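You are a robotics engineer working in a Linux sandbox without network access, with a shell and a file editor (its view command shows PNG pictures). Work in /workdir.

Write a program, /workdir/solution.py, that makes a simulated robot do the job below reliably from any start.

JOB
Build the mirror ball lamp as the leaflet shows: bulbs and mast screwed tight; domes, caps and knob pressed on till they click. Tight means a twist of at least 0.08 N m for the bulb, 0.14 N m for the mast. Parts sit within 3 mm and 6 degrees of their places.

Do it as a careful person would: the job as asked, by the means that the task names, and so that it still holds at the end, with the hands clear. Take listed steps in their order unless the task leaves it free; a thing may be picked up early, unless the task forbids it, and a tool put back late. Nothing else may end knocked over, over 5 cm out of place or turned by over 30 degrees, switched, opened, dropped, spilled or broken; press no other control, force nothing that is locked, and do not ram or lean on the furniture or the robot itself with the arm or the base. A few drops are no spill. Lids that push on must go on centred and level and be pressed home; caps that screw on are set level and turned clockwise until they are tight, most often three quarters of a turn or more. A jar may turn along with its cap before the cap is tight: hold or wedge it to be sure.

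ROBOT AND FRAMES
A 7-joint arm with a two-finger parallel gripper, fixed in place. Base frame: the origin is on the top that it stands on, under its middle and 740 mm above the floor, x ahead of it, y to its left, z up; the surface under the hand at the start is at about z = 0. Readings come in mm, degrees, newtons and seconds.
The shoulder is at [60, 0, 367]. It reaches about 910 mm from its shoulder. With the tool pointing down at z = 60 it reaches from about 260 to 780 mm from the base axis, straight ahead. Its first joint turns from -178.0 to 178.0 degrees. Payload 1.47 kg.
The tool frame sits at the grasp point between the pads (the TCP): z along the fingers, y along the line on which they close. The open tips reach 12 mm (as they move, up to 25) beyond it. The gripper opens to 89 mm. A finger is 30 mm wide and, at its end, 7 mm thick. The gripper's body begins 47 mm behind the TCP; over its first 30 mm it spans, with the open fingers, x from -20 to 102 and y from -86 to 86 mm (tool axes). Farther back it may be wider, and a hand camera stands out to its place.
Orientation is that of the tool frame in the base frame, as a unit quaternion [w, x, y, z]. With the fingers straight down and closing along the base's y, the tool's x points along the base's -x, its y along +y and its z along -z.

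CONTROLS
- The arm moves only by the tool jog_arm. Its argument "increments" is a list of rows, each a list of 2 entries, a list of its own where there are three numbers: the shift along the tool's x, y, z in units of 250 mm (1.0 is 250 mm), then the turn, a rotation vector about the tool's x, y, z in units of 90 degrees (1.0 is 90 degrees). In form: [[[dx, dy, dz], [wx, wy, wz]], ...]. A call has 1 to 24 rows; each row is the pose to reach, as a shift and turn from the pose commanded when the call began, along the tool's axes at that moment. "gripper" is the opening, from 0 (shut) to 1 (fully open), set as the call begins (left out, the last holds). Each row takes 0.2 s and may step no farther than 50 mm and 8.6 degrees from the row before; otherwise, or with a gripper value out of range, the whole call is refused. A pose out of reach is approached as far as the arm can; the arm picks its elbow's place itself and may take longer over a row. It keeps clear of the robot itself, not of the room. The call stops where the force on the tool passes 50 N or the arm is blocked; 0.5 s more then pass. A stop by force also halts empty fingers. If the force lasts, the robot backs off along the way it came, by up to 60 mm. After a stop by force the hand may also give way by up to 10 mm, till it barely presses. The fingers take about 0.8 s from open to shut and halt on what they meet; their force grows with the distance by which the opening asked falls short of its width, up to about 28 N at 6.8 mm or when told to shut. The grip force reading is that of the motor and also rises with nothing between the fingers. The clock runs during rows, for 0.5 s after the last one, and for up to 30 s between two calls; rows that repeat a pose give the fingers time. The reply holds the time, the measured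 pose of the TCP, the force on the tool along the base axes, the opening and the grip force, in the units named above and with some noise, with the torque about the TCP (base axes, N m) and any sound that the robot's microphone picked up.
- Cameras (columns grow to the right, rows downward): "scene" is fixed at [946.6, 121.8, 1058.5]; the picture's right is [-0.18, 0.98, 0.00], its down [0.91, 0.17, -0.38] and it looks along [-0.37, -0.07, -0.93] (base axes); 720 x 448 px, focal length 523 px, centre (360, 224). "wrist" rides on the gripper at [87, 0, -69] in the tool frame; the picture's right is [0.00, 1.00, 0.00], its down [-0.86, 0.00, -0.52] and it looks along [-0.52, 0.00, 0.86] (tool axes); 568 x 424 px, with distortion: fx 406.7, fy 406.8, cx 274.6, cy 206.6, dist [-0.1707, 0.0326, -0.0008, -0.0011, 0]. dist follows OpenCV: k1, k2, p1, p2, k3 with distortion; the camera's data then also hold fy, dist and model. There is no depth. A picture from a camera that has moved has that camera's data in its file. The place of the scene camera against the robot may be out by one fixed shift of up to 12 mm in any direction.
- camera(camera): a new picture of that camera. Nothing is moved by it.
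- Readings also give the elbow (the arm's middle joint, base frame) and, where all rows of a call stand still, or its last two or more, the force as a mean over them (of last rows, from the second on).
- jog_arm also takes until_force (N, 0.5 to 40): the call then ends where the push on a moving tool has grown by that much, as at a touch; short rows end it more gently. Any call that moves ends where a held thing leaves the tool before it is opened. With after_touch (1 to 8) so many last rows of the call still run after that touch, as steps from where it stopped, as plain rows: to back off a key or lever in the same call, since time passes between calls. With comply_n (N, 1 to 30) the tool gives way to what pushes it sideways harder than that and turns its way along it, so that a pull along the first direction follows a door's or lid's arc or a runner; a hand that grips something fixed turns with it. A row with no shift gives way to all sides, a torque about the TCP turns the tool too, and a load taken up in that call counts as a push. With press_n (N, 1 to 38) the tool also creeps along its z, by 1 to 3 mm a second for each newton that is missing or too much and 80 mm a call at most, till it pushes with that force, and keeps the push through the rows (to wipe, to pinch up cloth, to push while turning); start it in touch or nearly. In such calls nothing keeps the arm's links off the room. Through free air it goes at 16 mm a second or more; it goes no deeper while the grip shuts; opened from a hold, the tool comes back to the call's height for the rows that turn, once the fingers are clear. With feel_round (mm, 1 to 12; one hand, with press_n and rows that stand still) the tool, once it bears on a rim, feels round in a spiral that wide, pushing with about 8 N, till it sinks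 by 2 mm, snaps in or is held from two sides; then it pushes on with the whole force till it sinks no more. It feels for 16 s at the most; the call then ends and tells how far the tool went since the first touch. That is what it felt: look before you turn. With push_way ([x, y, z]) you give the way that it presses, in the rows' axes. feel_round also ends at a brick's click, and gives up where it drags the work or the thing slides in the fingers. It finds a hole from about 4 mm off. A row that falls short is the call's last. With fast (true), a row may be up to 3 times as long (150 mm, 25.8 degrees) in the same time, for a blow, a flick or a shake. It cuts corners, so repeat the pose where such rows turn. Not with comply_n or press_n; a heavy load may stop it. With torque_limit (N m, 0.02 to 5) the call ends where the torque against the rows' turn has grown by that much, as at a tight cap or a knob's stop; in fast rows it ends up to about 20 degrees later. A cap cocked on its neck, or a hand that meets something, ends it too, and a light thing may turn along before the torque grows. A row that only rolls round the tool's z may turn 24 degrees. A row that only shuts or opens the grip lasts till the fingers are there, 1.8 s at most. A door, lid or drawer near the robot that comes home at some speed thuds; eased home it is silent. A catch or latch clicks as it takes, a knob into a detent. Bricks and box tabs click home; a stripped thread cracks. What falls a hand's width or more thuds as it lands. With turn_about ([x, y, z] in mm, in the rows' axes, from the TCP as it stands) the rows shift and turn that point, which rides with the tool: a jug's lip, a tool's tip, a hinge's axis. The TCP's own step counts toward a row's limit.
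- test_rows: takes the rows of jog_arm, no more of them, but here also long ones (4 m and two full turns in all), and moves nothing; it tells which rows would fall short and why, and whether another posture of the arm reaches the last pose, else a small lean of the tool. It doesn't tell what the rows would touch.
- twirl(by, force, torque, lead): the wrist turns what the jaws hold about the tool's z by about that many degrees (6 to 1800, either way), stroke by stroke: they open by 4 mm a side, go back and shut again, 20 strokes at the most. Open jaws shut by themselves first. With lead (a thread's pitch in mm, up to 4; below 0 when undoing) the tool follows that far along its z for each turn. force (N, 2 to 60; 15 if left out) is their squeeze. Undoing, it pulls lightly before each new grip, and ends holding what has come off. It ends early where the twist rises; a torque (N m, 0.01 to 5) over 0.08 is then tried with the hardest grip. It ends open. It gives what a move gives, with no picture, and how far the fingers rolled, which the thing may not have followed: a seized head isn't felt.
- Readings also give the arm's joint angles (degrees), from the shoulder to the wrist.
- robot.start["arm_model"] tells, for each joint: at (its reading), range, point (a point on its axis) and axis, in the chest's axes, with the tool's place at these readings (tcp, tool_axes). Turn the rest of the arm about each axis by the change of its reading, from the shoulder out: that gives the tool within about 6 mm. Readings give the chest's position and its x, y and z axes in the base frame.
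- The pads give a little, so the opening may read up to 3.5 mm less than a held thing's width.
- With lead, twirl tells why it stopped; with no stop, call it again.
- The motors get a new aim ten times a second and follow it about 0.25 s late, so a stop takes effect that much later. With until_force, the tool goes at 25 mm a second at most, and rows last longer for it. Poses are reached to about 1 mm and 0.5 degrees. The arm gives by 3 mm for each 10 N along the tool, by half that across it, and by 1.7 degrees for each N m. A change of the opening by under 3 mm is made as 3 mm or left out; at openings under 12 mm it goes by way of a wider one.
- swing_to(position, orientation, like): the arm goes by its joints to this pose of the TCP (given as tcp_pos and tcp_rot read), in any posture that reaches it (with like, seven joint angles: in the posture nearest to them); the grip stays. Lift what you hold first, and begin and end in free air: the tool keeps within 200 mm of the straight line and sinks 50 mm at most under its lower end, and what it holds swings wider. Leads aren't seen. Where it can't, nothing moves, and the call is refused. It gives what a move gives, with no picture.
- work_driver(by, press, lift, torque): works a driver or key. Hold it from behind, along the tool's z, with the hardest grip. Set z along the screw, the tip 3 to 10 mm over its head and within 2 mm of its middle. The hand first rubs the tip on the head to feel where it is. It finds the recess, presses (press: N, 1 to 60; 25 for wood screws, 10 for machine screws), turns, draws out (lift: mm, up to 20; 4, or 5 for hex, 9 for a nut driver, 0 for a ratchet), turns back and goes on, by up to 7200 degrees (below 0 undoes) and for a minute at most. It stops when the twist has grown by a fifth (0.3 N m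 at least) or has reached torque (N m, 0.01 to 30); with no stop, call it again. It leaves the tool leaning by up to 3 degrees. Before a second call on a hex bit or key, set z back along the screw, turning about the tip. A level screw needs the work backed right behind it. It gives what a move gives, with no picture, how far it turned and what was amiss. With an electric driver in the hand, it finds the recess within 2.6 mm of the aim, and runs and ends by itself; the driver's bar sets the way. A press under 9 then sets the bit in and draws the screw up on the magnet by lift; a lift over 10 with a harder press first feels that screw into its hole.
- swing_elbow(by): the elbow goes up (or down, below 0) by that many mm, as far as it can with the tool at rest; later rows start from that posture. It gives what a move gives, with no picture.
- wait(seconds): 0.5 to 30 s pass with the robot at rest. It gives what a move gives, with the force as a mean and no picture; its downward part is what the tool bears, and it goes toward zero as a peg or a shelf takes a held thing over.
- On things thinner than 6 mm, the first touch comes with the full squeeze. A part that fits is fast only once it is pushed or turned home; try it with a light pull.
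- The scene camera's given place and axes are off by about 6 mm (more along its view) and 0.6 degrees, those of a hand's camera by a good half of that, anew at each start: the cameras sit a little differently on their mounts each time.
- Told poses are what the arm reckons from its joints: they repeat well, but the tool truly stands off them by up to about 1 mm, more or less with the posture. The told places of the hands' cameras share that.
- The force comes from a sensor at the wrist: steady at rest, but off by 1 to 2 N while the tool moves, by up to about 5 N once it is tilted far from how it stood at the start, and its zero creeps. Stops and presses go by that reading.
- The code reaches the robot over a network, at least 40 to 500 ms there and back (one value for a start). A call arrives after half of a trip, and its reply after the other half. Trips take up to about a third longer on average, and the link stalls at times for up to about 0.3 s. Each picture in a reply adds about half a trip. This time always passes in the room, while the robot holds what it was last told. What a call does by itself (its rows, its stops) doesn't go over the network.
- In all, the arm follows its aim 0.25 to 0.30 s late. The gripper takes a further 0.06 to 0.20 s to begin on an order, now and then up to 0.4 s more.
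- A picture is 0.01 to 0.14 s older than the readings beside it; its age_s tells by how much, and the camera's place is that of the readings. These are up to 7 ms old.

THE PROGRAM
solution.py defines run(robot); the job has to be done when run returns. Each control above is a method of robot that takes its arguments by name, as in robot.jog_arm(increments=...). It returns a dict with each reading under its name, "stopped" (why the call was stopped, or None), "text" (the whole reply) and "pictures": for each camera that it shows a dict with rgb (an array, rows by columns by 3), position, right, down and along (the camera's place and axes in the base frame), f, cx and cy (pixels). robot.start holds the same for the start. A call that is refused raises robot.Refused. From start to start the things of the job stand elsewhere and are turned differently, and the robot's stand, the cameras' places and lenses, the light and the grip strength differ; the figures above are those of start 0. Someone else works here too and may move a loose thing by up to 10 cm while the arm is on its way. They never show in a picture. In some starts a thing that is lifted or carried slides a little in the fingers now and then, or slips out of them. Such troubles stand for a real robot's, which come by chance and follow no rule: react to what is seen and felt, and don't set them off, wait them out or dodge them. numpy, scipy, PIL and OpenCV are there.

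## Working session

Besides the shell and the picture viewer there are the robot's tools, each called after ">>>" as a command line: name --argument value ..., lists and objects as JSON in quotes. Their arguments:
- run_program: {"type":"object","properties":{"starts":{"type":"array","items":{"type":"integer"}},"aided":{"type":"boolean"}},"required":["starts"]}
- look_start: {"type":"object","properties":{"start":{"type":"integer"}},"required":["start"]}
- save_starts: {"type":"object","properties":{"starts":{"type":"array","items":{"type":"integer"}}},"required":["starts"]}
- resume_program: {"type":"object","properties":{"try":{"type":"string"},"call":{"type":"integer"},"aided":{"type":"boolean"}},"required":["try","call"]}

Start 0 reads:
clock: 0.0
tcp_pos: [454.4, -89.6, 312.1]
tcp_rot: [0.0, 0.001, 1.0, 0.001]
ft_force: [0.0, 0.0, 0.0]
ft_torque: [0.0, 0.0, 0.0]
width: 88.9
grasp_force: 0.1
joint angles: [-101.6, -54.1, 69.3, 127.5, 49.9, 82.6, 126.9]
elbow: [154.1, 211.8, 554.0]
chest position: [-0.0, -0.0, 367.0]
chest axes: [[1.0, -0.0002, 0.0], [0.0002, 1.0, 0.0], [0.0, 0.0, 1.0]]
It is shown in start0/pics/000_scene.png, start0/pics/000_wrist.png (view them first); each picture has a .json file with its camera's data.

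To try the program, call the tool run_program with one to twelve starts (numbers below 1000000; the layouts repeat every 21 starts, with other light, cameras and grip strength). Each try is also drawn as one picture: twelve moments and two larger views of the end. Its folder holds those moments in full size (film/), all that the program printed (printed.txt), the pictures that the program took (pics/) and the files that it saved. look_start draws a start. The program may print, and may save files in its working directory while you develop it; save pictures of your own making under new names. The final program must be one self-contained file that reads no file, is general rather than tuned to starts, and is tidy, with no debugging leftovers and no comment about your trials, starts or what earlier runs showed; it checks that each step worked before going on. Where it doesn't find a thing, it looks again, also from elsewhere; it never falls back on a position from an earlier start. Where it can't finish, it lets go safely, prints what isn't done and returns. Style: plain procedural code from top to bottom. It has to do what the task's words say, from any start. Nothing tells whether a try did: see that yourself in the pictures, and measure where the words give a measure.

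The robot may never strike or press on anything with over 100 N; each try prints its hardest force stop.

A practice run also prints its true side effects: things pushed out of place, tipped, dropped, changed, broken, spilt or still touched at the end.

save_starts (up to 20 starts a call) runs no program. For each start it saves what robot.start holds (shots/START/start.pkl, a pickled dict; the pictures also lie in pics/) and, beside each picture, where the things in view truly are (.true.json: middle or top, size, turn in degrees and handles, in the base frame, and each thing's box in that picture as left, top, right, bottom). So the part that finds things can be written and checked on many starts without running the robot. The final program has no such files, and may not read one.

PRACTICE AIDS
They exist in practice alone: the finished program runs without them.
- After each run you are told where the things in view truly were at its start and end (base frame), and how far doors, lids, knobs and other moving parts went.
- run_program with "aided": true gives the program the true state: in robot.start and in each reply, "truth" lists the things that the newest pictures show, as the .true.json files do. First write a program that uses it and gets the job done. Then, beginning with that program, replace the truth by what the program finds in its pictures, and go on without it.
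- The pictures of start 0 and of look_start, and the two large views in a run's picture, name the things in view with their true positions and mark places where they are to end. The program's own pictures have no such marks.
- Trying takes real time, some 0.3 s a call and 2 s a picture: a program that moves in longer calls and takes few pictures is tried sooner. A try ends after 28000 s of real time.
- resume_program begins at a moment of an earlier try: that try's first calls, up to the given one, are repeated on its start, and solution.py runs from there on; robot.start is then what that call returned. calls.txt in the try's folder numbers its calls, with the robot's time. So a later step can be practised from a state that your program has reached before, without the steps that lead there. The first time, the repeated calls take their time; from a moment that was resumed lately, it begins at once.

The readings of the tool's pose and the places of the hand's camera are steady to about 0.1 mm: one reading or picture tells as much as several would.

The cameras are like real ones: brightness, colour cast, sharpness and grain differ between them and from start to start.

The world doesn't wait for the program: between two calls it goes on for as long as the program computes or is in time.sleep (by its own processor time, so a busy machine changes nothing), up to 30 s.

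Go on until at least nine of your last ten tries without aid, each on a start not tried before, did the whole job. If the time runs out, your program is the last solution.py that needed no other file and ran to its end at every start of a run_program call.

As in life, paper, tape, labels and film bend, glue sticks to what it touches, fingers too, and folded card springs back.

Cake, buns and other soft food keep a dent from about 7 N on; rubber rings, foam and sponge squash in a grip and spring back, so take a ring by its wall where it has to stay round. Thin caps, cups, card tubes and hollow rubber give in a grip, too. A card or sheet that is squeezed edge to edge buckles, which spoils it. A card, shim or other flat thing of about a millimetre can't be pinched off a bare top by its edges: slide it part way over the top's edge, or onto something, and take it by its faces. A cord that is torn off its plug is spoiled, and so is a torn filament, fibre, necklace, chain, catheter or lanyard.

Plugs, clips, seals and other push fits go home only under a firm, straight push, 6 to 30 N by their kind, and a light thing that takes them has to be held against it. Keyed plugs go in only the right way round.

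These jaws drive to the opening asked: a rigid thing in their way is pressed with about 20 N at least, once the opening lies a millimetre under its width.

```bash
cd /workdir; ls -laR . | head -50; cat start0/pics/*.json; nproc; free -g; python3 -c "import cv2, numpy, scipy; print(cv2.__version__, numpy.__version__, scipy.__version__)"; pip list 2>/dev/null
```

```text
.:
total 16
drwxr-xr-x  4 agent agent 4096 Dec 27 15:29 .
drwxr-xr-x 22 root  root  4096 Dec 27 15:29 ..
drwxr-xr-x  2 agent agent 4096 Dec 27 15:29 pics
drwxr-xr-x  3 agent agent 4096 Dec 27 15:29 start0

./pics:
total 8
drwxr-xr-x 2 agent agent 4096 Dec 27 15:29 .
drwxr-xr-x 4 agent agent 4096 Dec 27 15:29 ..

./start0:
total 12
drwxr-xr-x 3 agent agent 4096 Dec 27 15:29 .
drwxr-xr-x 4 agent agent 4096 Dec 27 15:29 ..
drwxr-xr-x 2 agent agent 4096 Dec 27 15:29 pics

./start0/pics:
total 728
drwxr-xr-x 2 agent agent   4096 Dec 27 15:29 .
drwxr-xr-x 3 agent agent   4096 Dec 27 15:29 ..
-rw-r--r-- 1 agent agent    194 Jan  1  1970 000_scene.json
-rw-r--r-- 1 agent agent 420512 Jan  1  1970 000_scene.png
-rw-r--r-- 1 agent agent    272 Jan  1  1970 000_wrist.json
-rw-r--r-- 1 agent agent 305825 Jan  1  1970 000_wrist.png
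{"position": [946.6, 121.8, 1058.5], "right": [-0.1842, 0.9829, 0.0], "down": [0.9095, 0.1704, -0.3793], "along": [-0.3728, -0.0698, -0.9253], "f": 523.4, "cx": 360.0, "cy": 224.0, "age_s": 0.1}{"position": [367.0, -89.8, 380.8], "right": [0.002, 1.0, 0.0007], "down": [0.8553, -0.0021, 0.5181], "along": [0.5181, -0.0005, -0.8553], "f": 406.7, "cx": 274.6, "cy": 206.6, "fy": 406.8, "dist": [-0.1707, 0.0326, -0.0008, -0.0011, 0], "model": "radial", "age_s": 0.078}2
               total        used        free      shared  buff/cache   available
Mem:               3           0           3           0           0           3
Swap:              0           0           0
4.12.0 2.3.5 1.16.1
```

View /workdir/start0/pics/000_scene.png

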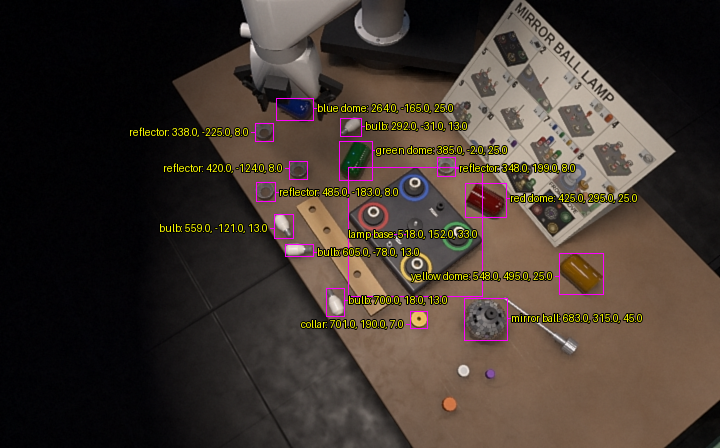

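View /workdir/start0/pics/000_wrist.png

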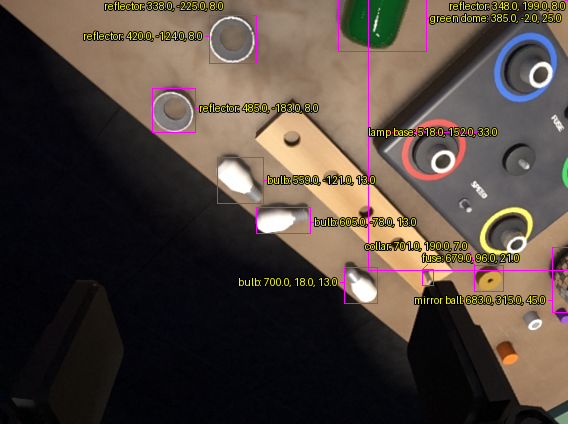

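>>> save_starts --starts '[0,1,2,3,4,5,6,7,8,9,10,11,12,13,14,15,16,17,18,19]'

```text
shots/0: start.pkl, pics/000_scene.true.json, pics/000_wrist.true.json
shots/1: start.pkl, pics/000_scene.true.json, pics/000_wrist.true.json
shots/2: start.pkl, pics/000_scene.true.json, pics/000_wrist.true.json
shots/3: start.pkl, pics/000_scene.true.json, pics/000_wrist.true.json
shots/4: start.pkl, pics/000_scene.true.json, pics/000_wrist.true.json
shots/5: start.pkl, pics/000_scene.true.json, pics/000_wrist.true.json
shots/6: start.pkl, pics/000_scene.true.json, pics/000_wrist.true.json
shots/7: start.pkl, pics/000_scene.true.json, pics/000_wrist.true.json
shots/8: start.pkl, pics/000_scene.true.json, pics/000_wrist.true.json
shots/9: start.pkl, pics/000_scene.true.json, pics/000_wrist.true.json
shots/10: start.pkl, pics/000_scene.true.json, pics/000_wrist.true.json
shots/11: start.pkl, pics/000_scene.true.json, pics/000_wrist.true.json
shots/12: start.pkl, pics/000_scene.true.json, pics/000_wrist.true.json
shots/13: start.pkl, pics/000_scene.true.json, pics/000_wrist.true.json
shots/14: start.pkl, pics/000_scene.true.json, pics/000_wrist.true.json
shots/15: start.pkl, pics/000_scene.true.json, pics/000_wrist.true.json
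shots/16: start.pkl, pics/000_scene.true.json, pics/000_wrist.true.json
shots/17: start.pkl, pics/000_scene.true.json, pics/000_wrist.true.json
shots/18: start.pkl, pics/000_scene.true.json, pics/000_wrist.true.json
shots/19: start.pkl, pics/000_scene.true.json, pics/000_wrist.true.json
```

>>> look_start --start 1

```text
clock: 0.0
tcp_pos: [455.5, 139.7, 357.7]
tcp_rot: [0.0, 0.0, 1.0, 0.0]
ft_force: [0.0, 0.0, 0.0]
ft_torque: [0.0, 0.0, 0.0]
width: 88.8
grasp_force: 0.1
joint angles: [97.4, -31.9, -65.3, 121.6, -29.8, 75.1, -135.7]
elbow: [125.0, -129.1, 627.0]
chest position: [0.1, -0.1, 367.0]
chest axes: [[1.0, -0.0002, 0.0], [0.0002, 1.0, 0.0], [0.0, 0.0, 1.0]]
pictures: runs/002_start1/pics/000_scene.png, runs/002_start1/pics/000_wrist.png
```

```bash
cd /workdir; ls -R shots/0 runs; python3 -c "
import json,pickle
for c in ['scene','wrist']:
    d=json.load(open(f'shots/0/pics/000_{c}.true.json'))
    print(type(d))
    if isinstance(d,dict):
        for k,v in d.items():
            if isinstance(v,list):
                print(k)
                for x in v: print('  ',x)
            else: print(k,v)
    else:
        for x in d: print(x)
s=pickle.load(open('shots/0/start.pkl','rb'))
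for k,v in s.items():
    if k!='pictures': print(k,v)
for k,v in s['pictures'].items():
    print(k,{a:(b if a!='rgb' else b.shape) for a,b in v.items()})
"
```

```text
runs:
002_start1

runs/002_start1:
pics

runs/002_start1/pics:
000_scene.json
000_scene.png
000_wrist.json
000_wrist.png

shots/0:
pics
start.pkl

shots/0/pics:
000_scene.json
000_scene.png
000_scene.true.json
000_wrist.json
000_wrist.png
000_wrist.true.json
<class 'dict'>
time_s 0.0
things
   {'name': 'lamp base', 'centre': [518.0, 152.0, 33.0], 'size': [220.0, 190.0, 65.0], 'yaw': 48.0, 'tilt': 0, 'foot_top_z': [0.0, 65.0], 'box': [348, 167, 482, 296]}
   {'name': 'reflector', 'centre': [420.0, -124.0, 8.0], 'size': [39.0, 39.0, 15.0], 'yaw': 40.0, 'tilt': 0, 'foot_top_z': [0.0, 15.0], 'box': [289, 161, 307, 179]}
   {'name': 'reflector', 'centre': [485.0, -183.0, 8.0], 'size': [39.0, 39.0, 15.0], 'yaw': -52.0, 'tilt': 0, 'foot_top_z': [0.0, 15.0], 'box': [256, 182, 275, 201]}
   {'name': 'reflector', 'centre': [348.0, 199.0, 8.0], 'size': [39.0, 39.0, 15.0], 'yaw': 41.0, 'tilt': 0, 'foot_top_z': [0.0, 15.0], 'box': [437, 157, 455, 176]}
   {'name': 'reflector', 'centre': [338.0, -225.0, 8.0], 'size': [39.0, 39.0, 15.0], 'yaw': -22.0, 'tilt': 0, 'foot_top_z': [0.0, 15.0], 'box': [255, 123, 273, 141]}
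   {'name': 'fuse', 'centre': [679.0, 96.0, 21.0], 'size': [6.0, 6.0, 32.0], 'yaw': 45.0, 'tilt': 0, 'foot_top_z': [5.0, 37.0]}
   {'name': 'collar', 'centre': [701.0, 190.0, 7.0], 'size': [32.0, 32.0, 13.0], 'yaw': 160.0, 'tilt': 0, 'foot_top_z': [0.0, 13.0], 'box': [410, 311, 427, 328]}
   {'name': 'mirror ball', 'centre': [683.0, 315.0, 45.0], 'size': [77.0, 77.0, 90.0], 'yaw': 44.0, 'tilt': 0, 'foot_top_z': [0.0, 90.0], 'box': [464, 298, 507, 340]}
   {'name': 'bulb', 'centre': [605.0, -78.0, 13.0], 'size': [26.0, 26.0, 58.0], 'yaw': 2.0, 'tilt': 92, 'foot_top_z': [-3.0, 29.0], 'box': [285, 244, 313, 256]}
   {'name': 'red dome', 'centre': [425.0, 295.0, 25.0], 'size': [51.0, 51.0, 75.0], 'yaw': 68.0, 'tilt': 90, 'foot_top_z': [0.0, 51.0], 'box': [465, 183, 506, 217]}
   {'name': 'bulb', 'centre': [292.0, -31.0, 13.0], 'size': [26.0, 26.0, 58.0], 'yaw': 145.0, 'tilt': 92, 'foot_top_z': [-1.0, 27.0], 'box': [340, 118, 361, 136]}
   {'name': 'yellow dome', 'centre': [548.0, 495.0, 25.0], 'size': [51.0, 51.0, 75.0], 'yaw': -127.0, 'tilt': 90, 'foot_top_z': [0.0, 51.0], 'box': [559, 253, 603, 294]}
   {'name': 'bulb', 'centre': [700.0, 18.0, 13.0], 'size': [26.0, 26.0, 58.0], 'yaw': -50.0, 'tilt': 92, 'foot_top_z': [-5.0, 31.0], 'box': [326, 288, 344, 316]}
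   {'name': 'green dome', 'centre': [385.0, -2.0, 25.0], 'size': [51.0, 51.0, 75.0], 'yaw': -13.0, 'tilt': 90, 'foot_top_z': [0.0, 51.0], 'box': [339, 141, 372, 180]}
   {'name': 'bulb', 'centre': [559.0, -121.0, 13.0], 'size': [26.0, 26.0, 58.0], 'yaw': -57.0, 'tilt': 92, 'foot_top_z': [-3.0, 29.0], 'box': [274, 214, 293, 238]}
   {'name': 'blue dome', 'centre': [264.0, -165.0, 25.0], 'size': [51.0, 51.0, 75.0], 'yaw': 68.0, 'tilt': 90, 'foot_top_z': [0.0, 51.0], 'box': [276, 98, 313, 120]}
<class 'dict'>
time_s 0.0
things
   {'name': 'lamp base', 'centre': [518.0, 152.0, 33.0], 'size': [220.0, 190.0, 65.0], 'yaw': 48.0, 'tilt': 0, 'foot_top_z': [0.0, 65.0], 'box': [368, -9, 585, 270]}
   {'name': 'reflector', 'centre': [420.0, -124.0, 8.0], 'size': [39.0, 39.0, 15.0], 'yaw': 40.0, 'tilt': 0, 'foot_top_z': [0.0, 15.0], 'box': [209, 15, 256, 63]}
   {'name': 'reflector', 'centre': [485.0, -183.0, 8.0], 'size': [39.0, 39.0, 15.0], 'yaw': -52.0, 'tilt': 0, 'foot_top_z': [0.0, 15.0], 'box': [152, 88, 195, 132]}
   {'name': 'reflector', 'centre': [348.0, 199.0, 8.0], 'size': [39.0, 39.0, 15.0], 'yaw': 41.0, 'tilt': 0, 'foot_top_z': [0.0, 15.0], 'box': [562, -15, 572, -1]}
   {'name': 'reflector', 'centre': [338.0, -225.0, 8.0], 'size': [39.0, 39.0, 15.0], 'yaw': -22.0, 'tilt': 0, 'foot_top_z': [0.0, 15.0], 'box': [104, -31, 122, -28]}
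   {'name': 'fuse', 'centre': [679.0, 96.0, 21.0], 'size': [6.0, 6.0, 32.0], 'yaw': 45.0, 'tilt': 0, 'foot_top_z': [5.0, 37.0], 'box': [422, 269, 433, 285]}
   {'name': 'collar', 'centre': [701.0, 190.0, 7.0], 'size': [32.0, 32.0, 13.0], 'yaw': 160.0, 'tilt': 0, 'foot_top_z': [0.0, 13.0], 'box': [474, 265, 503, 291]}
   {'name': 'mirror ball', 'centre': [683.0, 315.0, 45.0], 'size': [77.0, 77.0, 90.0], 'yaw': 44.0, 'tilt': 0, 'foot_top_z': [0.0, 90.0], 'box': [552, 247, 585, 312]}
   {'name': 'bulb', 'centre': [605.0, -78.0, 13.0], 'size': [26.0, 26.0, 58.0], 'yaw': 2.0, 'tilt': 92, 'foot_top_z': [-3.0, 29.0], 'box': [256, 207, 310, 233]}
   {'name': 'red dome', 'centre': [425.0, 295.0, 25.0], 'size': [51.0, 51.0, 75.0], 'yaw': 68.0, 'tilt': 90, 'foot_top_z': [0.0, 51.0]}
   {'name': 'bulb', 'centre': [292.0, -31.0, 13.0], 'size': [26.0, 26.0, 58.0], 'yaw': 145.0, 'tilt': 92, 'foot_top_z': [-1.0, 27.0]}
   {'name': 'yellow dome', 'centre': [548.0, 495.0, 25.0], 'size': [51.0, 51.0, 75.0], 'yaw': -127.0, 'tilt': 90, 'foot_top_z': [0.0, 51.0]}
   {'name': 'bulb', 'centre': [700.0, 18.0, 13.0], 'size': [26.0, 26.0, 58.0], 'yaw': -50.0, 'tilt': 92, 'foot_top_z': [-5.0, 31.0], 'box': [344, 267, 377, 303]}
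   {'name': 'green dome', 'centre': [385.0, -2.0, 25.0], 'size': [51.0, 51.0, 75.0], 'yaw': -13.0, 'tilt': 90, 'foot_top_z': [0.0, 51.0], 'box': [338, -36, 426, 51]}
   {'name': 'bulb', 'centre': [559.0, -121.0, 13.0], 'size': [26.0, 26.0, 58.0], 'yaw': -57.0, 'tilt': 92, 'foot_top_z': [-3.0, 29.0], 'box': [217, 157, 263, 203]}
   {'name': 'blue dome', 'centre': [264.0, -165.0, 25.0], 'size': [51.0, 51.0, 75.0], 'yaw': 68.0, 'tilt': 90, 'foot_top_z': [0.0, 51.0]}
stopped None
text clock: 0.0
tcp_pos: [454.4, -89.6, 312.1]
tcp_rot: [0.0, 0.001, 1.0, 0.001]
ft_force: [0.0, 0.0, 0.0]
ft_torque: [0.0, 0.0, 0.0]
width: 88.9
grasp_force: 0.1
joint angles: [-101.6, -54.1, 69.3, 127.5, 49.9, 82.6, 126.9]
elbow: [154.1, 211.8, 554.0]
chest position: [-0.0, -0.0, 367.0]
chest axes: [[1.0, -0.0002, 0.0], [0.0002, 1.0, 0.0], [0.0, 0.0, 1.0]]
clock 0.0
tcp_pos [454.4, -89.6, 312.1]
tcp_rot [0.0, 0.001, 1.0, 0.001]
ft_force [0.0, 0.0, 0.0]
ft_torque [0.0, 0.0, 0.0]
width 88.9
grasp_force 0.1
joint angles [-101.6, -54.1, 69.3, 127.5, 49.9, 82.6, 126.9]
elbow [154.1, 211.8, 554.0]
chest position [-0.0, -0.0, 367.0]
chest axes [[1.0, -0.0002, 0.0], [0.0002, 1.0, 0.0], [0.0, 0.0, 1.0]]
arm_model {'at': [-101.56, -54.13, 69.32, 127.51, 49.94, 82.58, 126.93], 'range': [[-175.0, 175.0], [-116.0, 118.0], [-175.0, 175.0], [-3.0, 181.0], [-175.0, 175.0], [-95.0, 178.0], [-175.0, 175.0]], 'point': [[60.0, 0.0, 0.0], [60.0, 0.0, 0.0], [107.6, 232.6, 171.7], [153.5, 212.1, 186.7], [408.7, -29.0, 191.8], [408.7, -29.0, 191.8], [454.4, -89.7, 94.8]], 'axis': [[0.0, 0.0, 1.0], [0.9797, -0.2004, 0.0], [0.1624, 0.7939, 0.5859], [0.4558, 0.4663, -0.7581], [0.5954, -0.7929, -0.1297], [0.7998, 0.6003, 0.0013], [0.0006, 0.0013, -1.0]], 'slides': [False, False, False, False, False, False, False], 'tcp': [454.5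, -89.5, -55.0], 'tool_axes': [[-1.0, 0.0007, -0.0006], [0.0007, 1.0, 0.0013], [0.0006, 0.0013, -1.0]]}
scene {'position': array([ 946.6,  121.8, 1058.5]), 'right': array([-0.1842,  0.9829,  0.    ]), 'down': array([ 0.9095,  0.1704, -0.3793]), 'along': array([-0.3728, -0.0698, -0.9253]), 'f': 523.4, 'cx': 360.0, 'cy': 224.0, 'age_s': 0.1, 'rgb': (448, 720, 3)}
wrist {'position': array([367. , -89.8, 380.8]), 'right': array([2.e-03, 1.e+00, 7.e-04]), 'down': array([ 0.8553, -0.0021,  0.5181]), 'along': array([ 5.181e-01, -5.000e-04, -8.553e-01]), 'f': 406.7, 'cx': 274.6, 'cy': 206.6, 'fy': 406.8, 'dist': array([-0.1707,  0.0326, -0.0008, -0.0011,  0.    ]), 'model': 'radial', 'age_s': 0.078, 'rgb': (424, 568, 3)}
```

View /workdir/runs/002_start1/pics/000_scene.png

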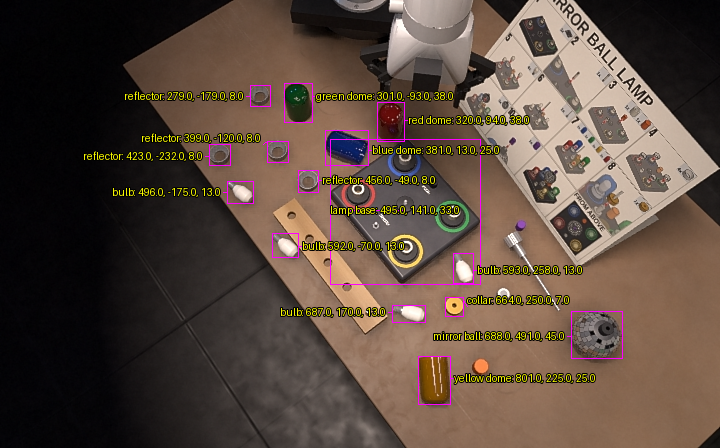

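View /workdir/runs/002_start1/pics/000_wrist.png

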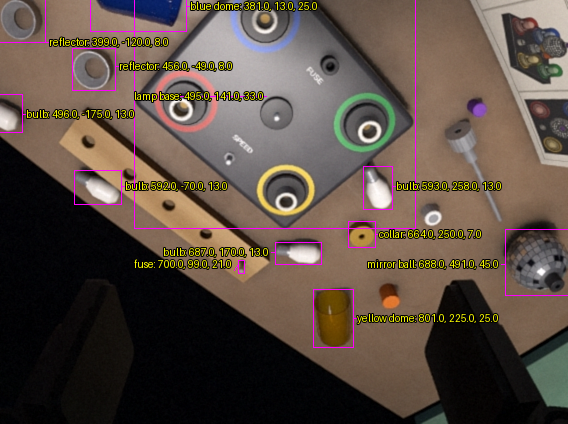

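>>> save_starts --starts '[20,21,22,23,24,25,26,27,28,29,30,31,32,33,34,35,36,37,38,39]'

```text
shots/20: start.pkl, pics/000_scene.true.json, pics/000_wrist.true.json
shots/21: start.pkl, pics/000_scene.true.json, pics/000_wrist.true.json
shots/22: start.pkl, pics/000_scene.true.json, pics/000_wrist.true.json
shots/23: start.pkl, pics/000_scene.true.json, pics/000_wrist.true.json
shots/24: start.pkl, pics/000_scene.true.json, pics/000_wrist.true.json
shots/25: start.pkl, pics/000_scene.true.json, pics/000_wrist.true.json
shots/26: start.pkl, pics/000_scene.true.json, pics/000_wrist.true.json
shots/27: start.pkl, pics/000_scene.true.json, pics/000_wrist.true.json
shots/28: start.pkl, pics/000_scene.true.json, pics/000_wrist.true.json
shots/29: start.pkl, pics/000_scene.true.json, pics/000_wrist.true.json
shots/30: start.pkl, pics/000_scene.true.json, pics/000_wrist.true.json
shots/31: start.pkl, pics/000_scene.true.json, pics/000_wrist.true.json
shots/32: start.pkl, pics/000_scene.true.json, pics/000_wrist.true.json
shots/33: start.pkl, pics/000_scene.true.json, pics/000_wrist.true.json
shots/34: start.pkl, pics/000_scene.true.json, pics/000_wrist.true.json
shots/35: start.pkl, pics/000_scene.true.json, pics/000_wrist.true.json
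shots/36: start.pkl, pics/000_scene.true.json, pics/000_wrist.true.json
shots/37: start.pkl, pics/000_scene.true.json, pics/000_wrist.true.json
shots/38: start.pkl, pics/000_scene.true.json, pics/000_wrist.true.json
shots/39: start.pkl, pics/000_scene.true.json, pics/000_wrist.true.json
```

```bash
cd /workdir; mkdir -p tmp; cat > mont.py <<'E'
import pickle,cv2,numpy as np,sys
def mont(ims,cols):
    h,w=ims[0].shape[:2]
    rows=(len(ims)+cols-1)//cols
    M=np.zeros((rows*h,cols*w,3),np.uint8)
    for i,im in enumerate(ims):
        M[i//cols*h:i//cols*h+h,i%cols*w:i%cols*w+w]=im
    return M
if __name__=='__main__':
  for g in range(3):
    ims=[]
    for s in range(g*6,g*6+6):
        im=pickle.load(open(f'shots/{s}/start.pkl','rb'))['pictures']['scene']['rgb'][:,:,::-1].copy()
        cv2.putText(im,str(s),(5,25),0,0.8,(255,255,255),2)
        ims.append(im)
    cv2.imwrite(f'tmp/m{g}.png',mont(ims,2))
E
python3 mont.py
```

```text
(no output)
```

View /workdir/tmp/m0.png

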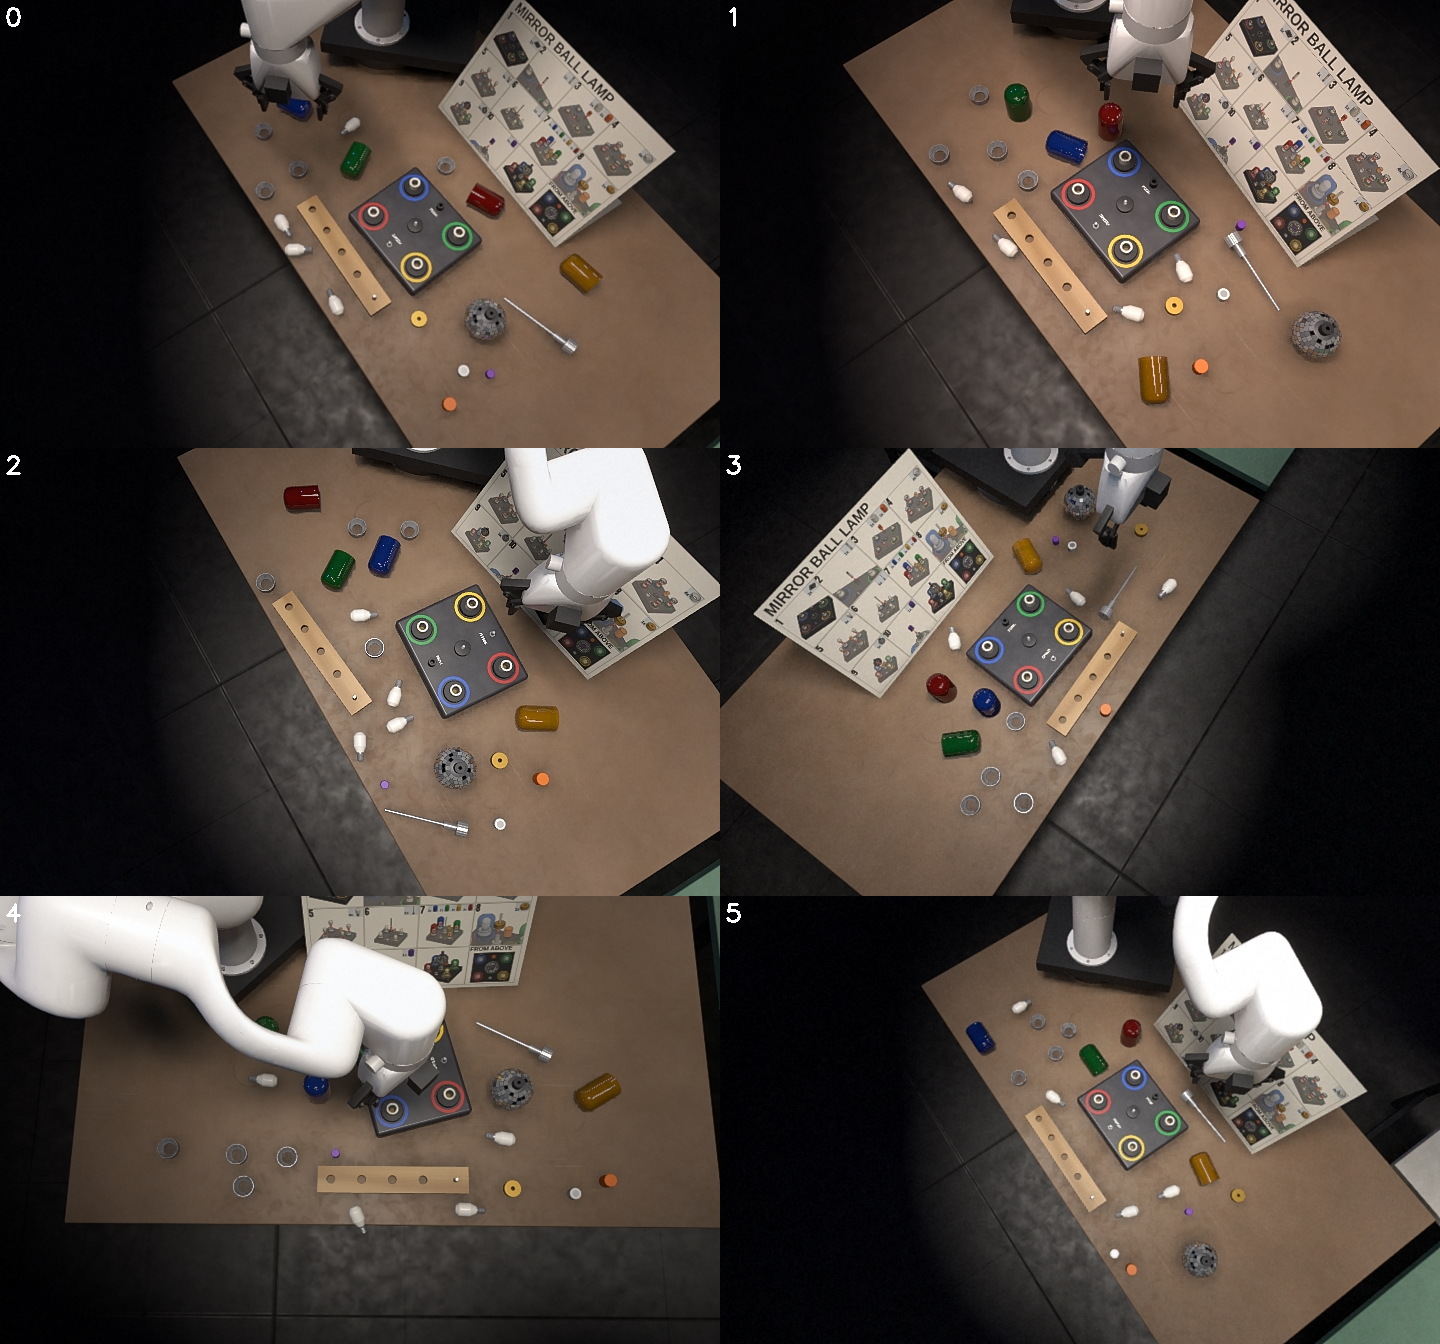

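View /workdir/tmp/m1.png

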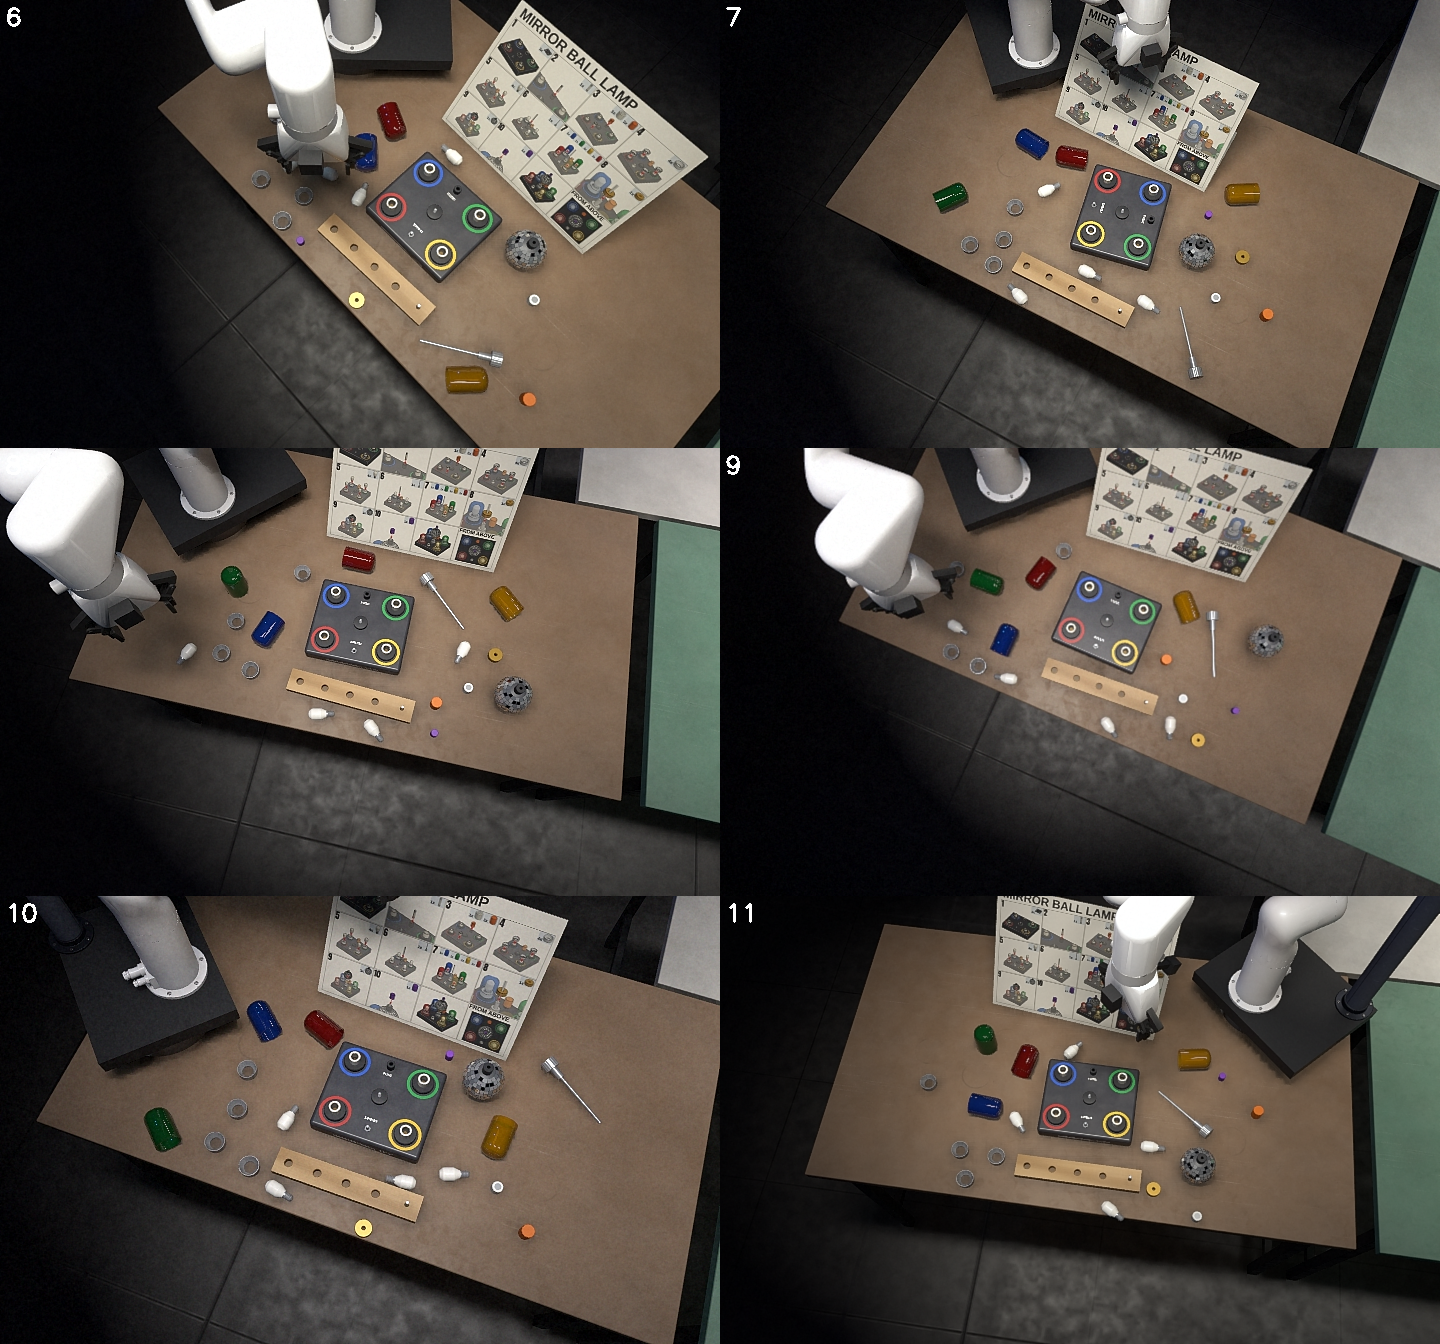

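```bash
cd /workdir; python3 -c "
import json,pickle,numpy as np,collections
names=collections.Counter()
for s in range(0,24):
    seen={}
    for c in ['scene','wrist']:
        d=json.load(open(f'shots/{s}/pics/000_{c}.true.json'))
        for t in d['things']:
            seen[(t['name'],tuple(t['centre']))]=t
    st=pickle.load(open(f'shots/{s}/start.pkl','rb'))
    print('==',s,st['tcp_pos'],st['joint angles'],st['chest position'],st['pictures']['scene']['position'],st['pictures']['scene']['f'],st['pictures']['wrist']['f'],st['pictures']['wrist']['rgb'].shape,st['pictures']['scene']['rgb'].shape)
    print('   ','; '.join(f\"{k[0]} {int(k[1][0])},{int(k[1][1])} r{int(np.hypot(*k[1][:2]))} y{int(t['yaw'])} t{t['tilt']}\" for k,t in sorted(seen.items()) if k[0] in('lamp base','fuse','mast') or 'dome' in k[0] or 'bulb' in k[0] or 'cap' in k[0]))
    for k,t in seen.items(): names[(k[0],tuple(t['size']),t['tilt'],k[1][2])]+=1
for k,v in sorted(names.items()): print(k,v)
"
```

```text
== 0 [454.4, -89.6, 312.1] [-101.6, -54.1, 69.3, 127.5, 49.9, 82.6, 126.9] [-0.0, -0.0, 367.0] [ 946.6  121.8 1058.5] 523.4 406.7 (424, 568, 3) (448, 720, 3)
    blue dome 264,-165 r311 y68 t90; bulb 292,-31 r293 y145 t92; bulb 559,-121 r571 y-57 t92; bulb 605,-78 r610 y2 t92; bulb 700,18 r700 y-50 t92; fuse 679,96 r685 y45 t0; green dome 385,-2 r385 y-13 t90; lamp base 518,152 r539 y48 t0; red dome 425,295 r517 y68 t90; yellow dome 548,495 r738 y-127 t90
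== 1 [455.5, 139.7, 357.7] [97.4, -31.9, -65.3, 121.6, -29.8, 75.1, -135.7] [0.1, -0.1, 367.0] [ 929.8  111.8 1075. ] 598.4 406.7 (424, 568, 3) (448, 720, 3)
    blue dome 381,13 r381 y-106 t90; bulb 496,-175 r525 y-27 t92; bulb 592,-70 r596 y-24 t92; bulb 593,258 r646 y27 t92; bulb 687,170 r707 y-4 t92; fuse 700,99 r706 y45 t0; green dome 301,-93 r315 y25 t0; lamp base 495,141 r514 y45 t0; red dome 320,94 r333 y48 t0; yellow dome 801,225 r832 y9 t90
== 2 [456.8, 266.9, 277.6] [14.0, 4.9, 20.4, 120.0, -2.1, 55.4, -144.5] [-0.1, -0.1, 366.9] [ 760.6   54.5 1054. ] 521.5 406.7 (424, 568, 3) (448, 720, 3)
    blue dome 326,-12 r326 y-7 t90; bulb 454,-20 r454 y-154 t92; bulb 595,83 r600 y-4 t92; bulb 650,106 r658 y31 t92; bulb 717,41 r718 y-77 t92; fuse 627,6 r627 y50 t0; green dome 381,-98 r393 y-11 t90; lamp base 479,188 r514 y-139 t0; red dome 240,-215 r322 y-72 t90; yellow dome 575,360 r678 y-77 t90
== 3 [419.3, -195.7, 361.7] [-58.2, -14.4, 27.0, 124.5, 7.0, 68.5, 145.4] [-0.1, 0.1, 367.1] [ 632.2 -621.8 1040.8] 485.0 406.7 (424, 568, 3) (448, 720, 3)
    blue dome 324,-533 r623 y90 t0; bulb 165,-454 r483 y-40 t92; bulb 332,-215 r395 y-9 t92; bulb 497,-77 r502 y-3 t92; bulb 505,-533 r734 y60 t92; fuse 475,-235 r529 y90 t0; green dome 333,-629 r711 y42 t90; lamp base 318,-370 r487 y86 t0; red dome 225,-562 r605 y97 t0; yellow dome 187,-198 r272 y-27 t90
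== 4 [482.3, -10.4, 302.0] [-93.0, 43.7, 105.8, 126.1, -43.8, 74.2, -147.0] [0.1, 0.1, 367.2] [ 609.3 -201.7 1108.6] 578.1 406.7 (424, 568, 3) (448, 720, 3)
    blue dome 356,-71 r363 y21 t0; bulb 265,-133 r296 y41 t92; bulb 590,-189 r619 y-45 t70; bulb 669,113 r678 y35 t92; bulb 723,-27 r723 y-52 t92; fuse 665,-7 r665 y45 t0; fuse cap 868,198 r890 y-116 t0; green dome 210,-64 r219 y43 t0; lamp base 456,80 r462 y150 t0; yellow dome 739,304 r799 y-104 t90
== 5 [435.5, 309.0, 295.5] [29.4, 5.0, 10.3, 116.4, -1.0, 58.6, -139.7] [0.0, -0.1, 366.8] [ 740.    96.5 1058.5] 424.3 406.7 (424, 568, 3) (448, 720, 3)
    blue dome 335,-240 r412 y44 t90; bulb 216,-159 r268 y-126 t92; bulb 455,-19 r455 y-32 t92; bulb 635,295 r700 y35 t92; bulb 699,203 r727 y116 t92; fuse cap 824,234 r856 y-87 t0; green dome 335,54 r339 y-136 t90; lamp base 460,177 r492 y45 t0; red dome 250,139 r286 y29 t0; yellow dome 561,368 r670 y-148 t90
== 6 [460.5, -42.4, 277.1] [76.6, -40.3, -73.2, 132.6, -41.9, 67.8, -152.9] [-0.1, -0.2, 367.0] [ 801.3   30.3 1041.1] 510.3 406.7 (424, 568, 3) (448, 720, 3)
    blue dome 323,34 r324 y2 t90; bulb 315,221 r384 y42 t92; bulb 338,-125 r360 y39 t92; bulb 362,-54 r366 y157 t92; bulb 412,25 r412 y59 t92; fuse 651,143 r666 y47 t0; fuse cap 820,348 r890 y129 t0; lamp base 460,177 r492 y45 t0; red dome 245,91 r261 y19 t90; yellow dome 787,234 r821 y93 t90
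== 7 [345.4, 145.7, 327.1] [57.8, -33.3, -26.7, 144.0, -15.5, 67.2, -138.8] [0.1, 0.0, 366.9] [1015.6 -202.6 1356.9] 615.4 406.7 (424, 568, 3) (448, 720, 3)
    blue dome 270,-75 r280 y-143 t90; bulb 399,-68 r404 y5 t92; bulb 624,-211 r658 y-60 t92; bulb 630,-41 r631 y-135 t92; bulb 739,61 r741 y-65 t92; fuse 735,-7 r735 y45 t0; green dome 352,-295 r459 y100 t90; lamp base 522,72 r526 y-35 t0; red dome 339,6 r339 y-120 t90; yellow dome 555,360 r661 y-105 t90
== 8 [382.3, -220.5, 303.6] [-54.2, -14.4, 18.8, 135.2, 5.4, 58.5, 141.1] [0.1, 0.1, 366.9] [ 843.6  -84.7 1062. ] 475.5 406.7 (424, 568, 3) (448, 720, 3)
    blue dome 390,-46 r392 y-63 t90; bulb 336,-230 r407 y113 t92; bulb 621,-41 r622 y156 t92; bulb 671,304 r736 y32 t92; bulb 714,37 r714 y-89 t92; fuse 707,114 r716 y42 t0; green dome 245,-50 r250 y29 t0; lamp base 495,141 r514 y45 t0; red dome 350,231 r419 y43 t90; yellow dome 627,459 r777 y-180 t90
== 9 [346.5, -231.4, 290.9] [-46.9, -17.3, 7.6, 140.7, 2.7, 56.5, 138.8] [0.1, -0.1, 367.1] [ 670.6  -29.7 1102. ] 442.2 406.7 (424, 568, 3) (448, 720, 3)
    blue dome 407,-141 r430 y136 t90; bulb 335,-241 r412 y134 t92; bulb 496,-174 r525 y-21 t92; bulb 701,18 r701 y111 t92; bulb 755,153 r770 y152 t92; fuse 676,121 r686 y49 t0; green dome 258,-130 r288 y47 t90; lamp base 460,106 r472 y45 t0; red dome 286,-4 r286 y-58 t90; yellow dome 494,302 r578 y178 t90
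== 10 [414.9, -156.8, 359.2] [-47.5, -18.1, 21.1, 128.7, 6.9, 68.4, 150.1] [0.1, -0.0, 367.0] [  98.  -768.6 1110. ] 598.0 406.7 (424, 568, 3) (448, 720, 3)
    blue dome 181,-126 r220 y93 t90; bulb 73,-470 r475 y-150 t92; bulb 146,-342 r371 y-148 t92; bulb 286,-548 r618 y44 t92; bulb 383,-579 r694 y79 t92; fuse cap 451,-731 r858 y30 t0; green dome -83,-262 r274 y93 t90; lamp base 318,-389 r502 y-45 t0; red dome 283,-196 r344 y113 t90; yellow dome 489,-556 r740 y-141 t90
== 11 [459.8, -18.1, 354.4] [78.5, -43.4, -63.5, 124.6, -38.5, 80.7, -149.9] [0.1, -0.0, 367.0] [ 900.4  413.8 1355.8] 615.4 406.7 (424, 568, 3) (448, 720, 3)
    blue dome 731,-171 r750 y130 t90; bulb 474,-173 r504 y8 t92; bulb 480,142 r500 y-44 t92; bulb 648,204 r679 y3 t92; bulb 693,-97 r699 y-8 t92; fuse 573,170 r597 y135 t0; green dome 635,-316 r709 y136 t0; lamp base 530,-35 r531 y135 t0; red dome 587,-215 r625 y-146 t90; yellow dome 258,30 r259 y145 t90
== 12 [412.6, 38.3, 342.7] [81.5, -52.0, -56.8, 133.6, -41.6, 83.6, -136.1] [0.1, 0.1, 367.0] [1144.4  260.5  849.8] 583.7 406.7 (424, 568, 3) (448, 720, 3)
    blue dome 329,-5 r329 y132 t90; bulb 419,-145 r443 y-127 t92; bulb 459,0 r459 y-26 t92; bulb 673,198 r701 y28 t92; bulb 745,102 r751 y-58 t66; fuse 629,99 r636 y45 t0; green dome 207,51 r213 y-126 t90; lamp base 413,162 r443 y46 t0; red dome 288,-230 r368 y-136 t90; yellow dome 524,486 r714 y-174 t90
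== 13 [412.9, 330.3, 283.8] [36.0, 5.3, 7.4, 118.1, -0.8, 56.7, -136.3] [-0.1, -0.0, 367.1] [1089.2  357.2  769.2] 527.3 406.7 (424, 568, 3) (448, 720, 3)
    blue dome 197,-227 r300 y25 t90; bulb 479,26 r479 y158 t92; bulb 529,69 r533 y112 t92; bulb 566,228 r610 y15 t92; bulb 571,114 r582 y111 t92; fuse 629,99 r636 y45 t0; green dome 435,-169 r466 y-154 t90; lamp base 424,141 r446 y45 t0; red dome 246,66 r254 y-157 t90; yellow dome 613,298 r681 y160 t90
== 14 [461.1, 37.1, 271.0] [83.9, -32.2, -72.3, 134.0, -35.2, 61.9, -146.8] [0.1, 0.0, 366.9] [ 702.2  -50.4 1078.2] 475.1 406.7 (424, 568, 3) (448, 720, 3)
    blue dome 305,132 r332 y-143 t90; bulb 208,-131 r245 y46 t92; bulb 247,-216 r328 y-118 t92; bulb 480,-141 r500 y-36 t92; bulb 723,99 r729 y152 t92; fuse 671,138 r685 y46 t0; green dome 234,-43 r237 y11 t0; lamp base 468,204 r510 y135 t0; red dome 423,-70 r428 y-152 t90; yellow dome 688,234 r726 y-57 t90
== 15 [379.1, 98.1, 363.2] [73.7, -41.9, -44.0, 135.7, -28.2, 78.7, -136.0] [0.1, 0.1, 367.1] [ 735.3 -126.9 1145.1] 538.7 406.7 (424, 568, 3) (448, 720, 3)
    blue dome 215,-236 r319 y179 t90; bulb 272,149 r310 y-31 t92; bulb 332,252 r416 y93 t91; bulb 610,1 r610 y16 t92; bulb 744,148 r758 y-45 t92; fuse 669,189 r695 y47 t0; green dome 239,-44 r243 y-12 t90; lamp base 424,141 r446 y45 t0; red dome 192,48 r197 y58 t0; yellow dome 528,313 r613 y-149 t90
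== 16 [366.6, 137.5, 362.1] [62.7, -33.0, -31.6, 136.5, -17.3, 73.2, -139.5] [-0.0, 0.2, 367.0] [ 631.3   77.3 1134.3] 547.5 406.7 (424, 568, 3) (448, 720, 3)
    blue dome 273,75 r283 y66 t0; bulb 326,-87 r337 y-110 t92; bulb 458,-51 r460 y-59 t92; bulb 541,32 r541 y-42 t92; bulb 641,357 r733 y-176 t92; fuse 673,203 r702 y42 t0; green dome 232,-5 r232 y41 t0; lamp base 451,225 r504 y-49 t0; red dome 238,155 r284 y32 t90; yellow dome 532,586 r791 y-64 t90
== 17 [344.6, 245.9, 261.5] [40.4, -12.9, 0.5, 142.1, 0.1, 50.9, -139.3] [-0.1, -0.1, 366.9] [1209.5  -65.6  682. ] 579.3 406.7 (424, 568, 3) (448, 720, 3)
    blue dome 212,40 r215 y-137 t90; bulb 314,-73 r322 y20 t92; bulb 395,-191 r438 y52 t92; bulb 483,-143 r503 y-133 t92; bulb 511,241 r564 y-20 t92; fuse 586,73 r590 y45 t0; green dome 146,-157 r214 y176 t90; lamp base 389,106 r403 y45 t0; red dome 275,209 r345 y167 t90; yellow dome 434,308 r532 y165 t90
== 18 [470.8, -228.2, 261.1] [-32.6, 4.4, 3.7, 123.1, -0.4, 52.4, 151.2] [0.1, 0.1, 367.0] [ 773.3   94.6 1106.6] 569.7 406.7 (424, 568, 3) (448, 720, 3)
    blue dome 389,13 r389 y32 t0; bulb 380,308 r489 y-124 t92; bulb 459,33 r460 y130 t92; bulb 634,41 r635 y124 t92; bulb 764,290 r817 y-49 t92; fuse cap 558,378 r673 y72 t0; green dome 464,-71 r469 y146 t90; lamp base 495,212 r538 y45 t0; red dome 277,133 r307 y17 t0; yellow dome 619,524 r811 y-97 t90
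== 19 [336.8, -214.9, 255.1] [-47.5, -17.8, 9.6, 147.4, 3.8, 50.1, 139.1] [-0.0, -0.2, 366.9] [ 637.4 -354.6 1368.4] 615.4 406.7 (424, 568, 3) (448, 720, 3)
    blue dome 291,-160 r332 y34 t90; bulb 282,48 r286 y-41 t92; bulb 391,34 r392 y145 t92; bulb 636,237 r678 y-48 t92; bulb 715,246 r756 y-161 t92; fuse 629,170 r651 y45 t0; green dome 207,10 r207 y25 t90; lamp base 419,219 r472 y47 t0; red dome 230,179 r291 y142 t90; yellow dome 604,445 r750 y-150 t90
== 20 [447.6, 115.7, 322.7] [93.6, -35.2, -65.9, 128.3, -33.6, 71.4, -135.4] [0.0, -0.0, 366.9] [ 470.7 -448.6 1106.5] 489.4 406.7 (424, 568, 3) (448, 720, 3)
    blue dome 296,-131 r323 y66 t90; bulb 353,-372 r512 y-80 t92; bulb 424,-396 r580 y-50 t92; bulb 561,-1 r561 y-103 t92; bulb 711,-244 r751 y39 t92; fuse cap 805,-354 r879 y31 t0; green dome 255,-304 r396 y-24 t90; lamp base 500,-150 r522 y0 t0; red dome 322,-29 r323 y5 t0; yellow dome 870,-146 r882 y86 t90
== 21 [460.5, -271.0, 270.7] [-52.6, 6.4, 19.1, 119.4, -2.6, 54.5, 148.0] [-0.0, -0.1, 367.1] [ 783.7   91.8 1113.5] 528.4 406.7 (424, 568, 3) (448, 720, 3)
    blue dome 264,-165 r311 y68 t90; bulb 292,-31 r293 y145 t92; bulb 559,-121 r571 y-57 t92; bulb 605,-78 r610 y2 t92; bulb 700,18 r700 y-50 t92; fuse 679,96 r685 y45 t0; green dome 385,-2 r385 y-13 t90; lamp base 518,152 r539 y48 t0; red dome 425,295 r517 y68 t90; yellow dome 548,495 r738 y-127 t90
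== 22 [530.4, -1.1, 323.4] [97.2, -30.0, -85.4, 115.3, -32.2, 70.6, -155.6] [-0.0, -0.1, 366.9] [ 884.7  -21.4 1087.3] 609.2 406.7 (424, 568, 3) (448, 720, 3)
    blue dome 381,13 r381 y-106 t90; bulb 496,-175 r525 y-27 t92; bulb 592,-70 r596 y-24 t92; bulb 593,258 r646 y27 t92; bulb 687,170 r707 y-4 t92; fuse 700,99 r706 y45 t0; green dome 301,-93 r315 y25 t0; lamp base 495,141 r514 y45 t0; red dome 320,94 r333 y48 t0; yellow dome 801,225 r832 y9 t90
== 23 [396.0, 358.5, 344.3] [39.8, 3.5, 7.2, 110.0, -0.5, 66.6, -132.8] [-0.1, 0.1, 367.0] [ 685.  -136.1 1057.3] 412.6 406.7 (424, 568, 3) (448, 720, 3)
    blue dome 326,-12 r326 y-7 t90; bulb 454,-20 r454 y-154 t92; bulb 595,83 r600 y-4 t92; bulb 650,106 r658 y31 t92; bulb 717,41 r718 y-77 t92; fuse 627,6 r627 y50 t0; green dome 381,-98 r393 y-11 t90; lamp base 479,188 r514 y-139 t0; red dome 240,-215 r322 y-72 t90; yellow dome 575,360 r678 y-77 t90
('blue dome', (51.0, 51.0, 75.0), 0, 38.0) 4
('blue dome', (51.0, 51.0, 75.0), 90, 25.0) 20
('bulb', (26.0, 26.0, 58.0), 66, 11.0) 1
('bulb', (26.0, 26.0, 58.0), 70, 11.0) 1
('bulb', (26.0, 26.0, 58.0), 91, 13.0) 1
('bulb', (26.0, 26.0, 58.0), 92, 13.0) 93
('collar', (32.0, 32.0, 13.0), 0, 7.0) 24
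('fuse', (6.0, 6.0, 32.0), 0, 21.0) 20
('fuse cap', (24.0, 24.0, 27.0), 0, 14.0) 6
('green dome', (51.0, 51.0, 75.0), 0, 38.0) 7
('green dome', (51.0, 51.0, 75.0), 90, 25.0) 16
('lamp base', (220.0, 190.0, 65.0), 0, 33.0) 24
('mirror ball', (77.0, 77.0, 90.0), 0, 45.0) 24
('red dome', (51.0, 51.0, 75.0), 0, 38.0) 7
('red dome', (51.0, 51.0, 75.0), 90, 25.0) 16
('reflector', (39.0, 39.0, 15.0), 0, 8.0) 96
('yellow dome', (51.0, 51.0, 75.0), 90, 25.0) 24
```

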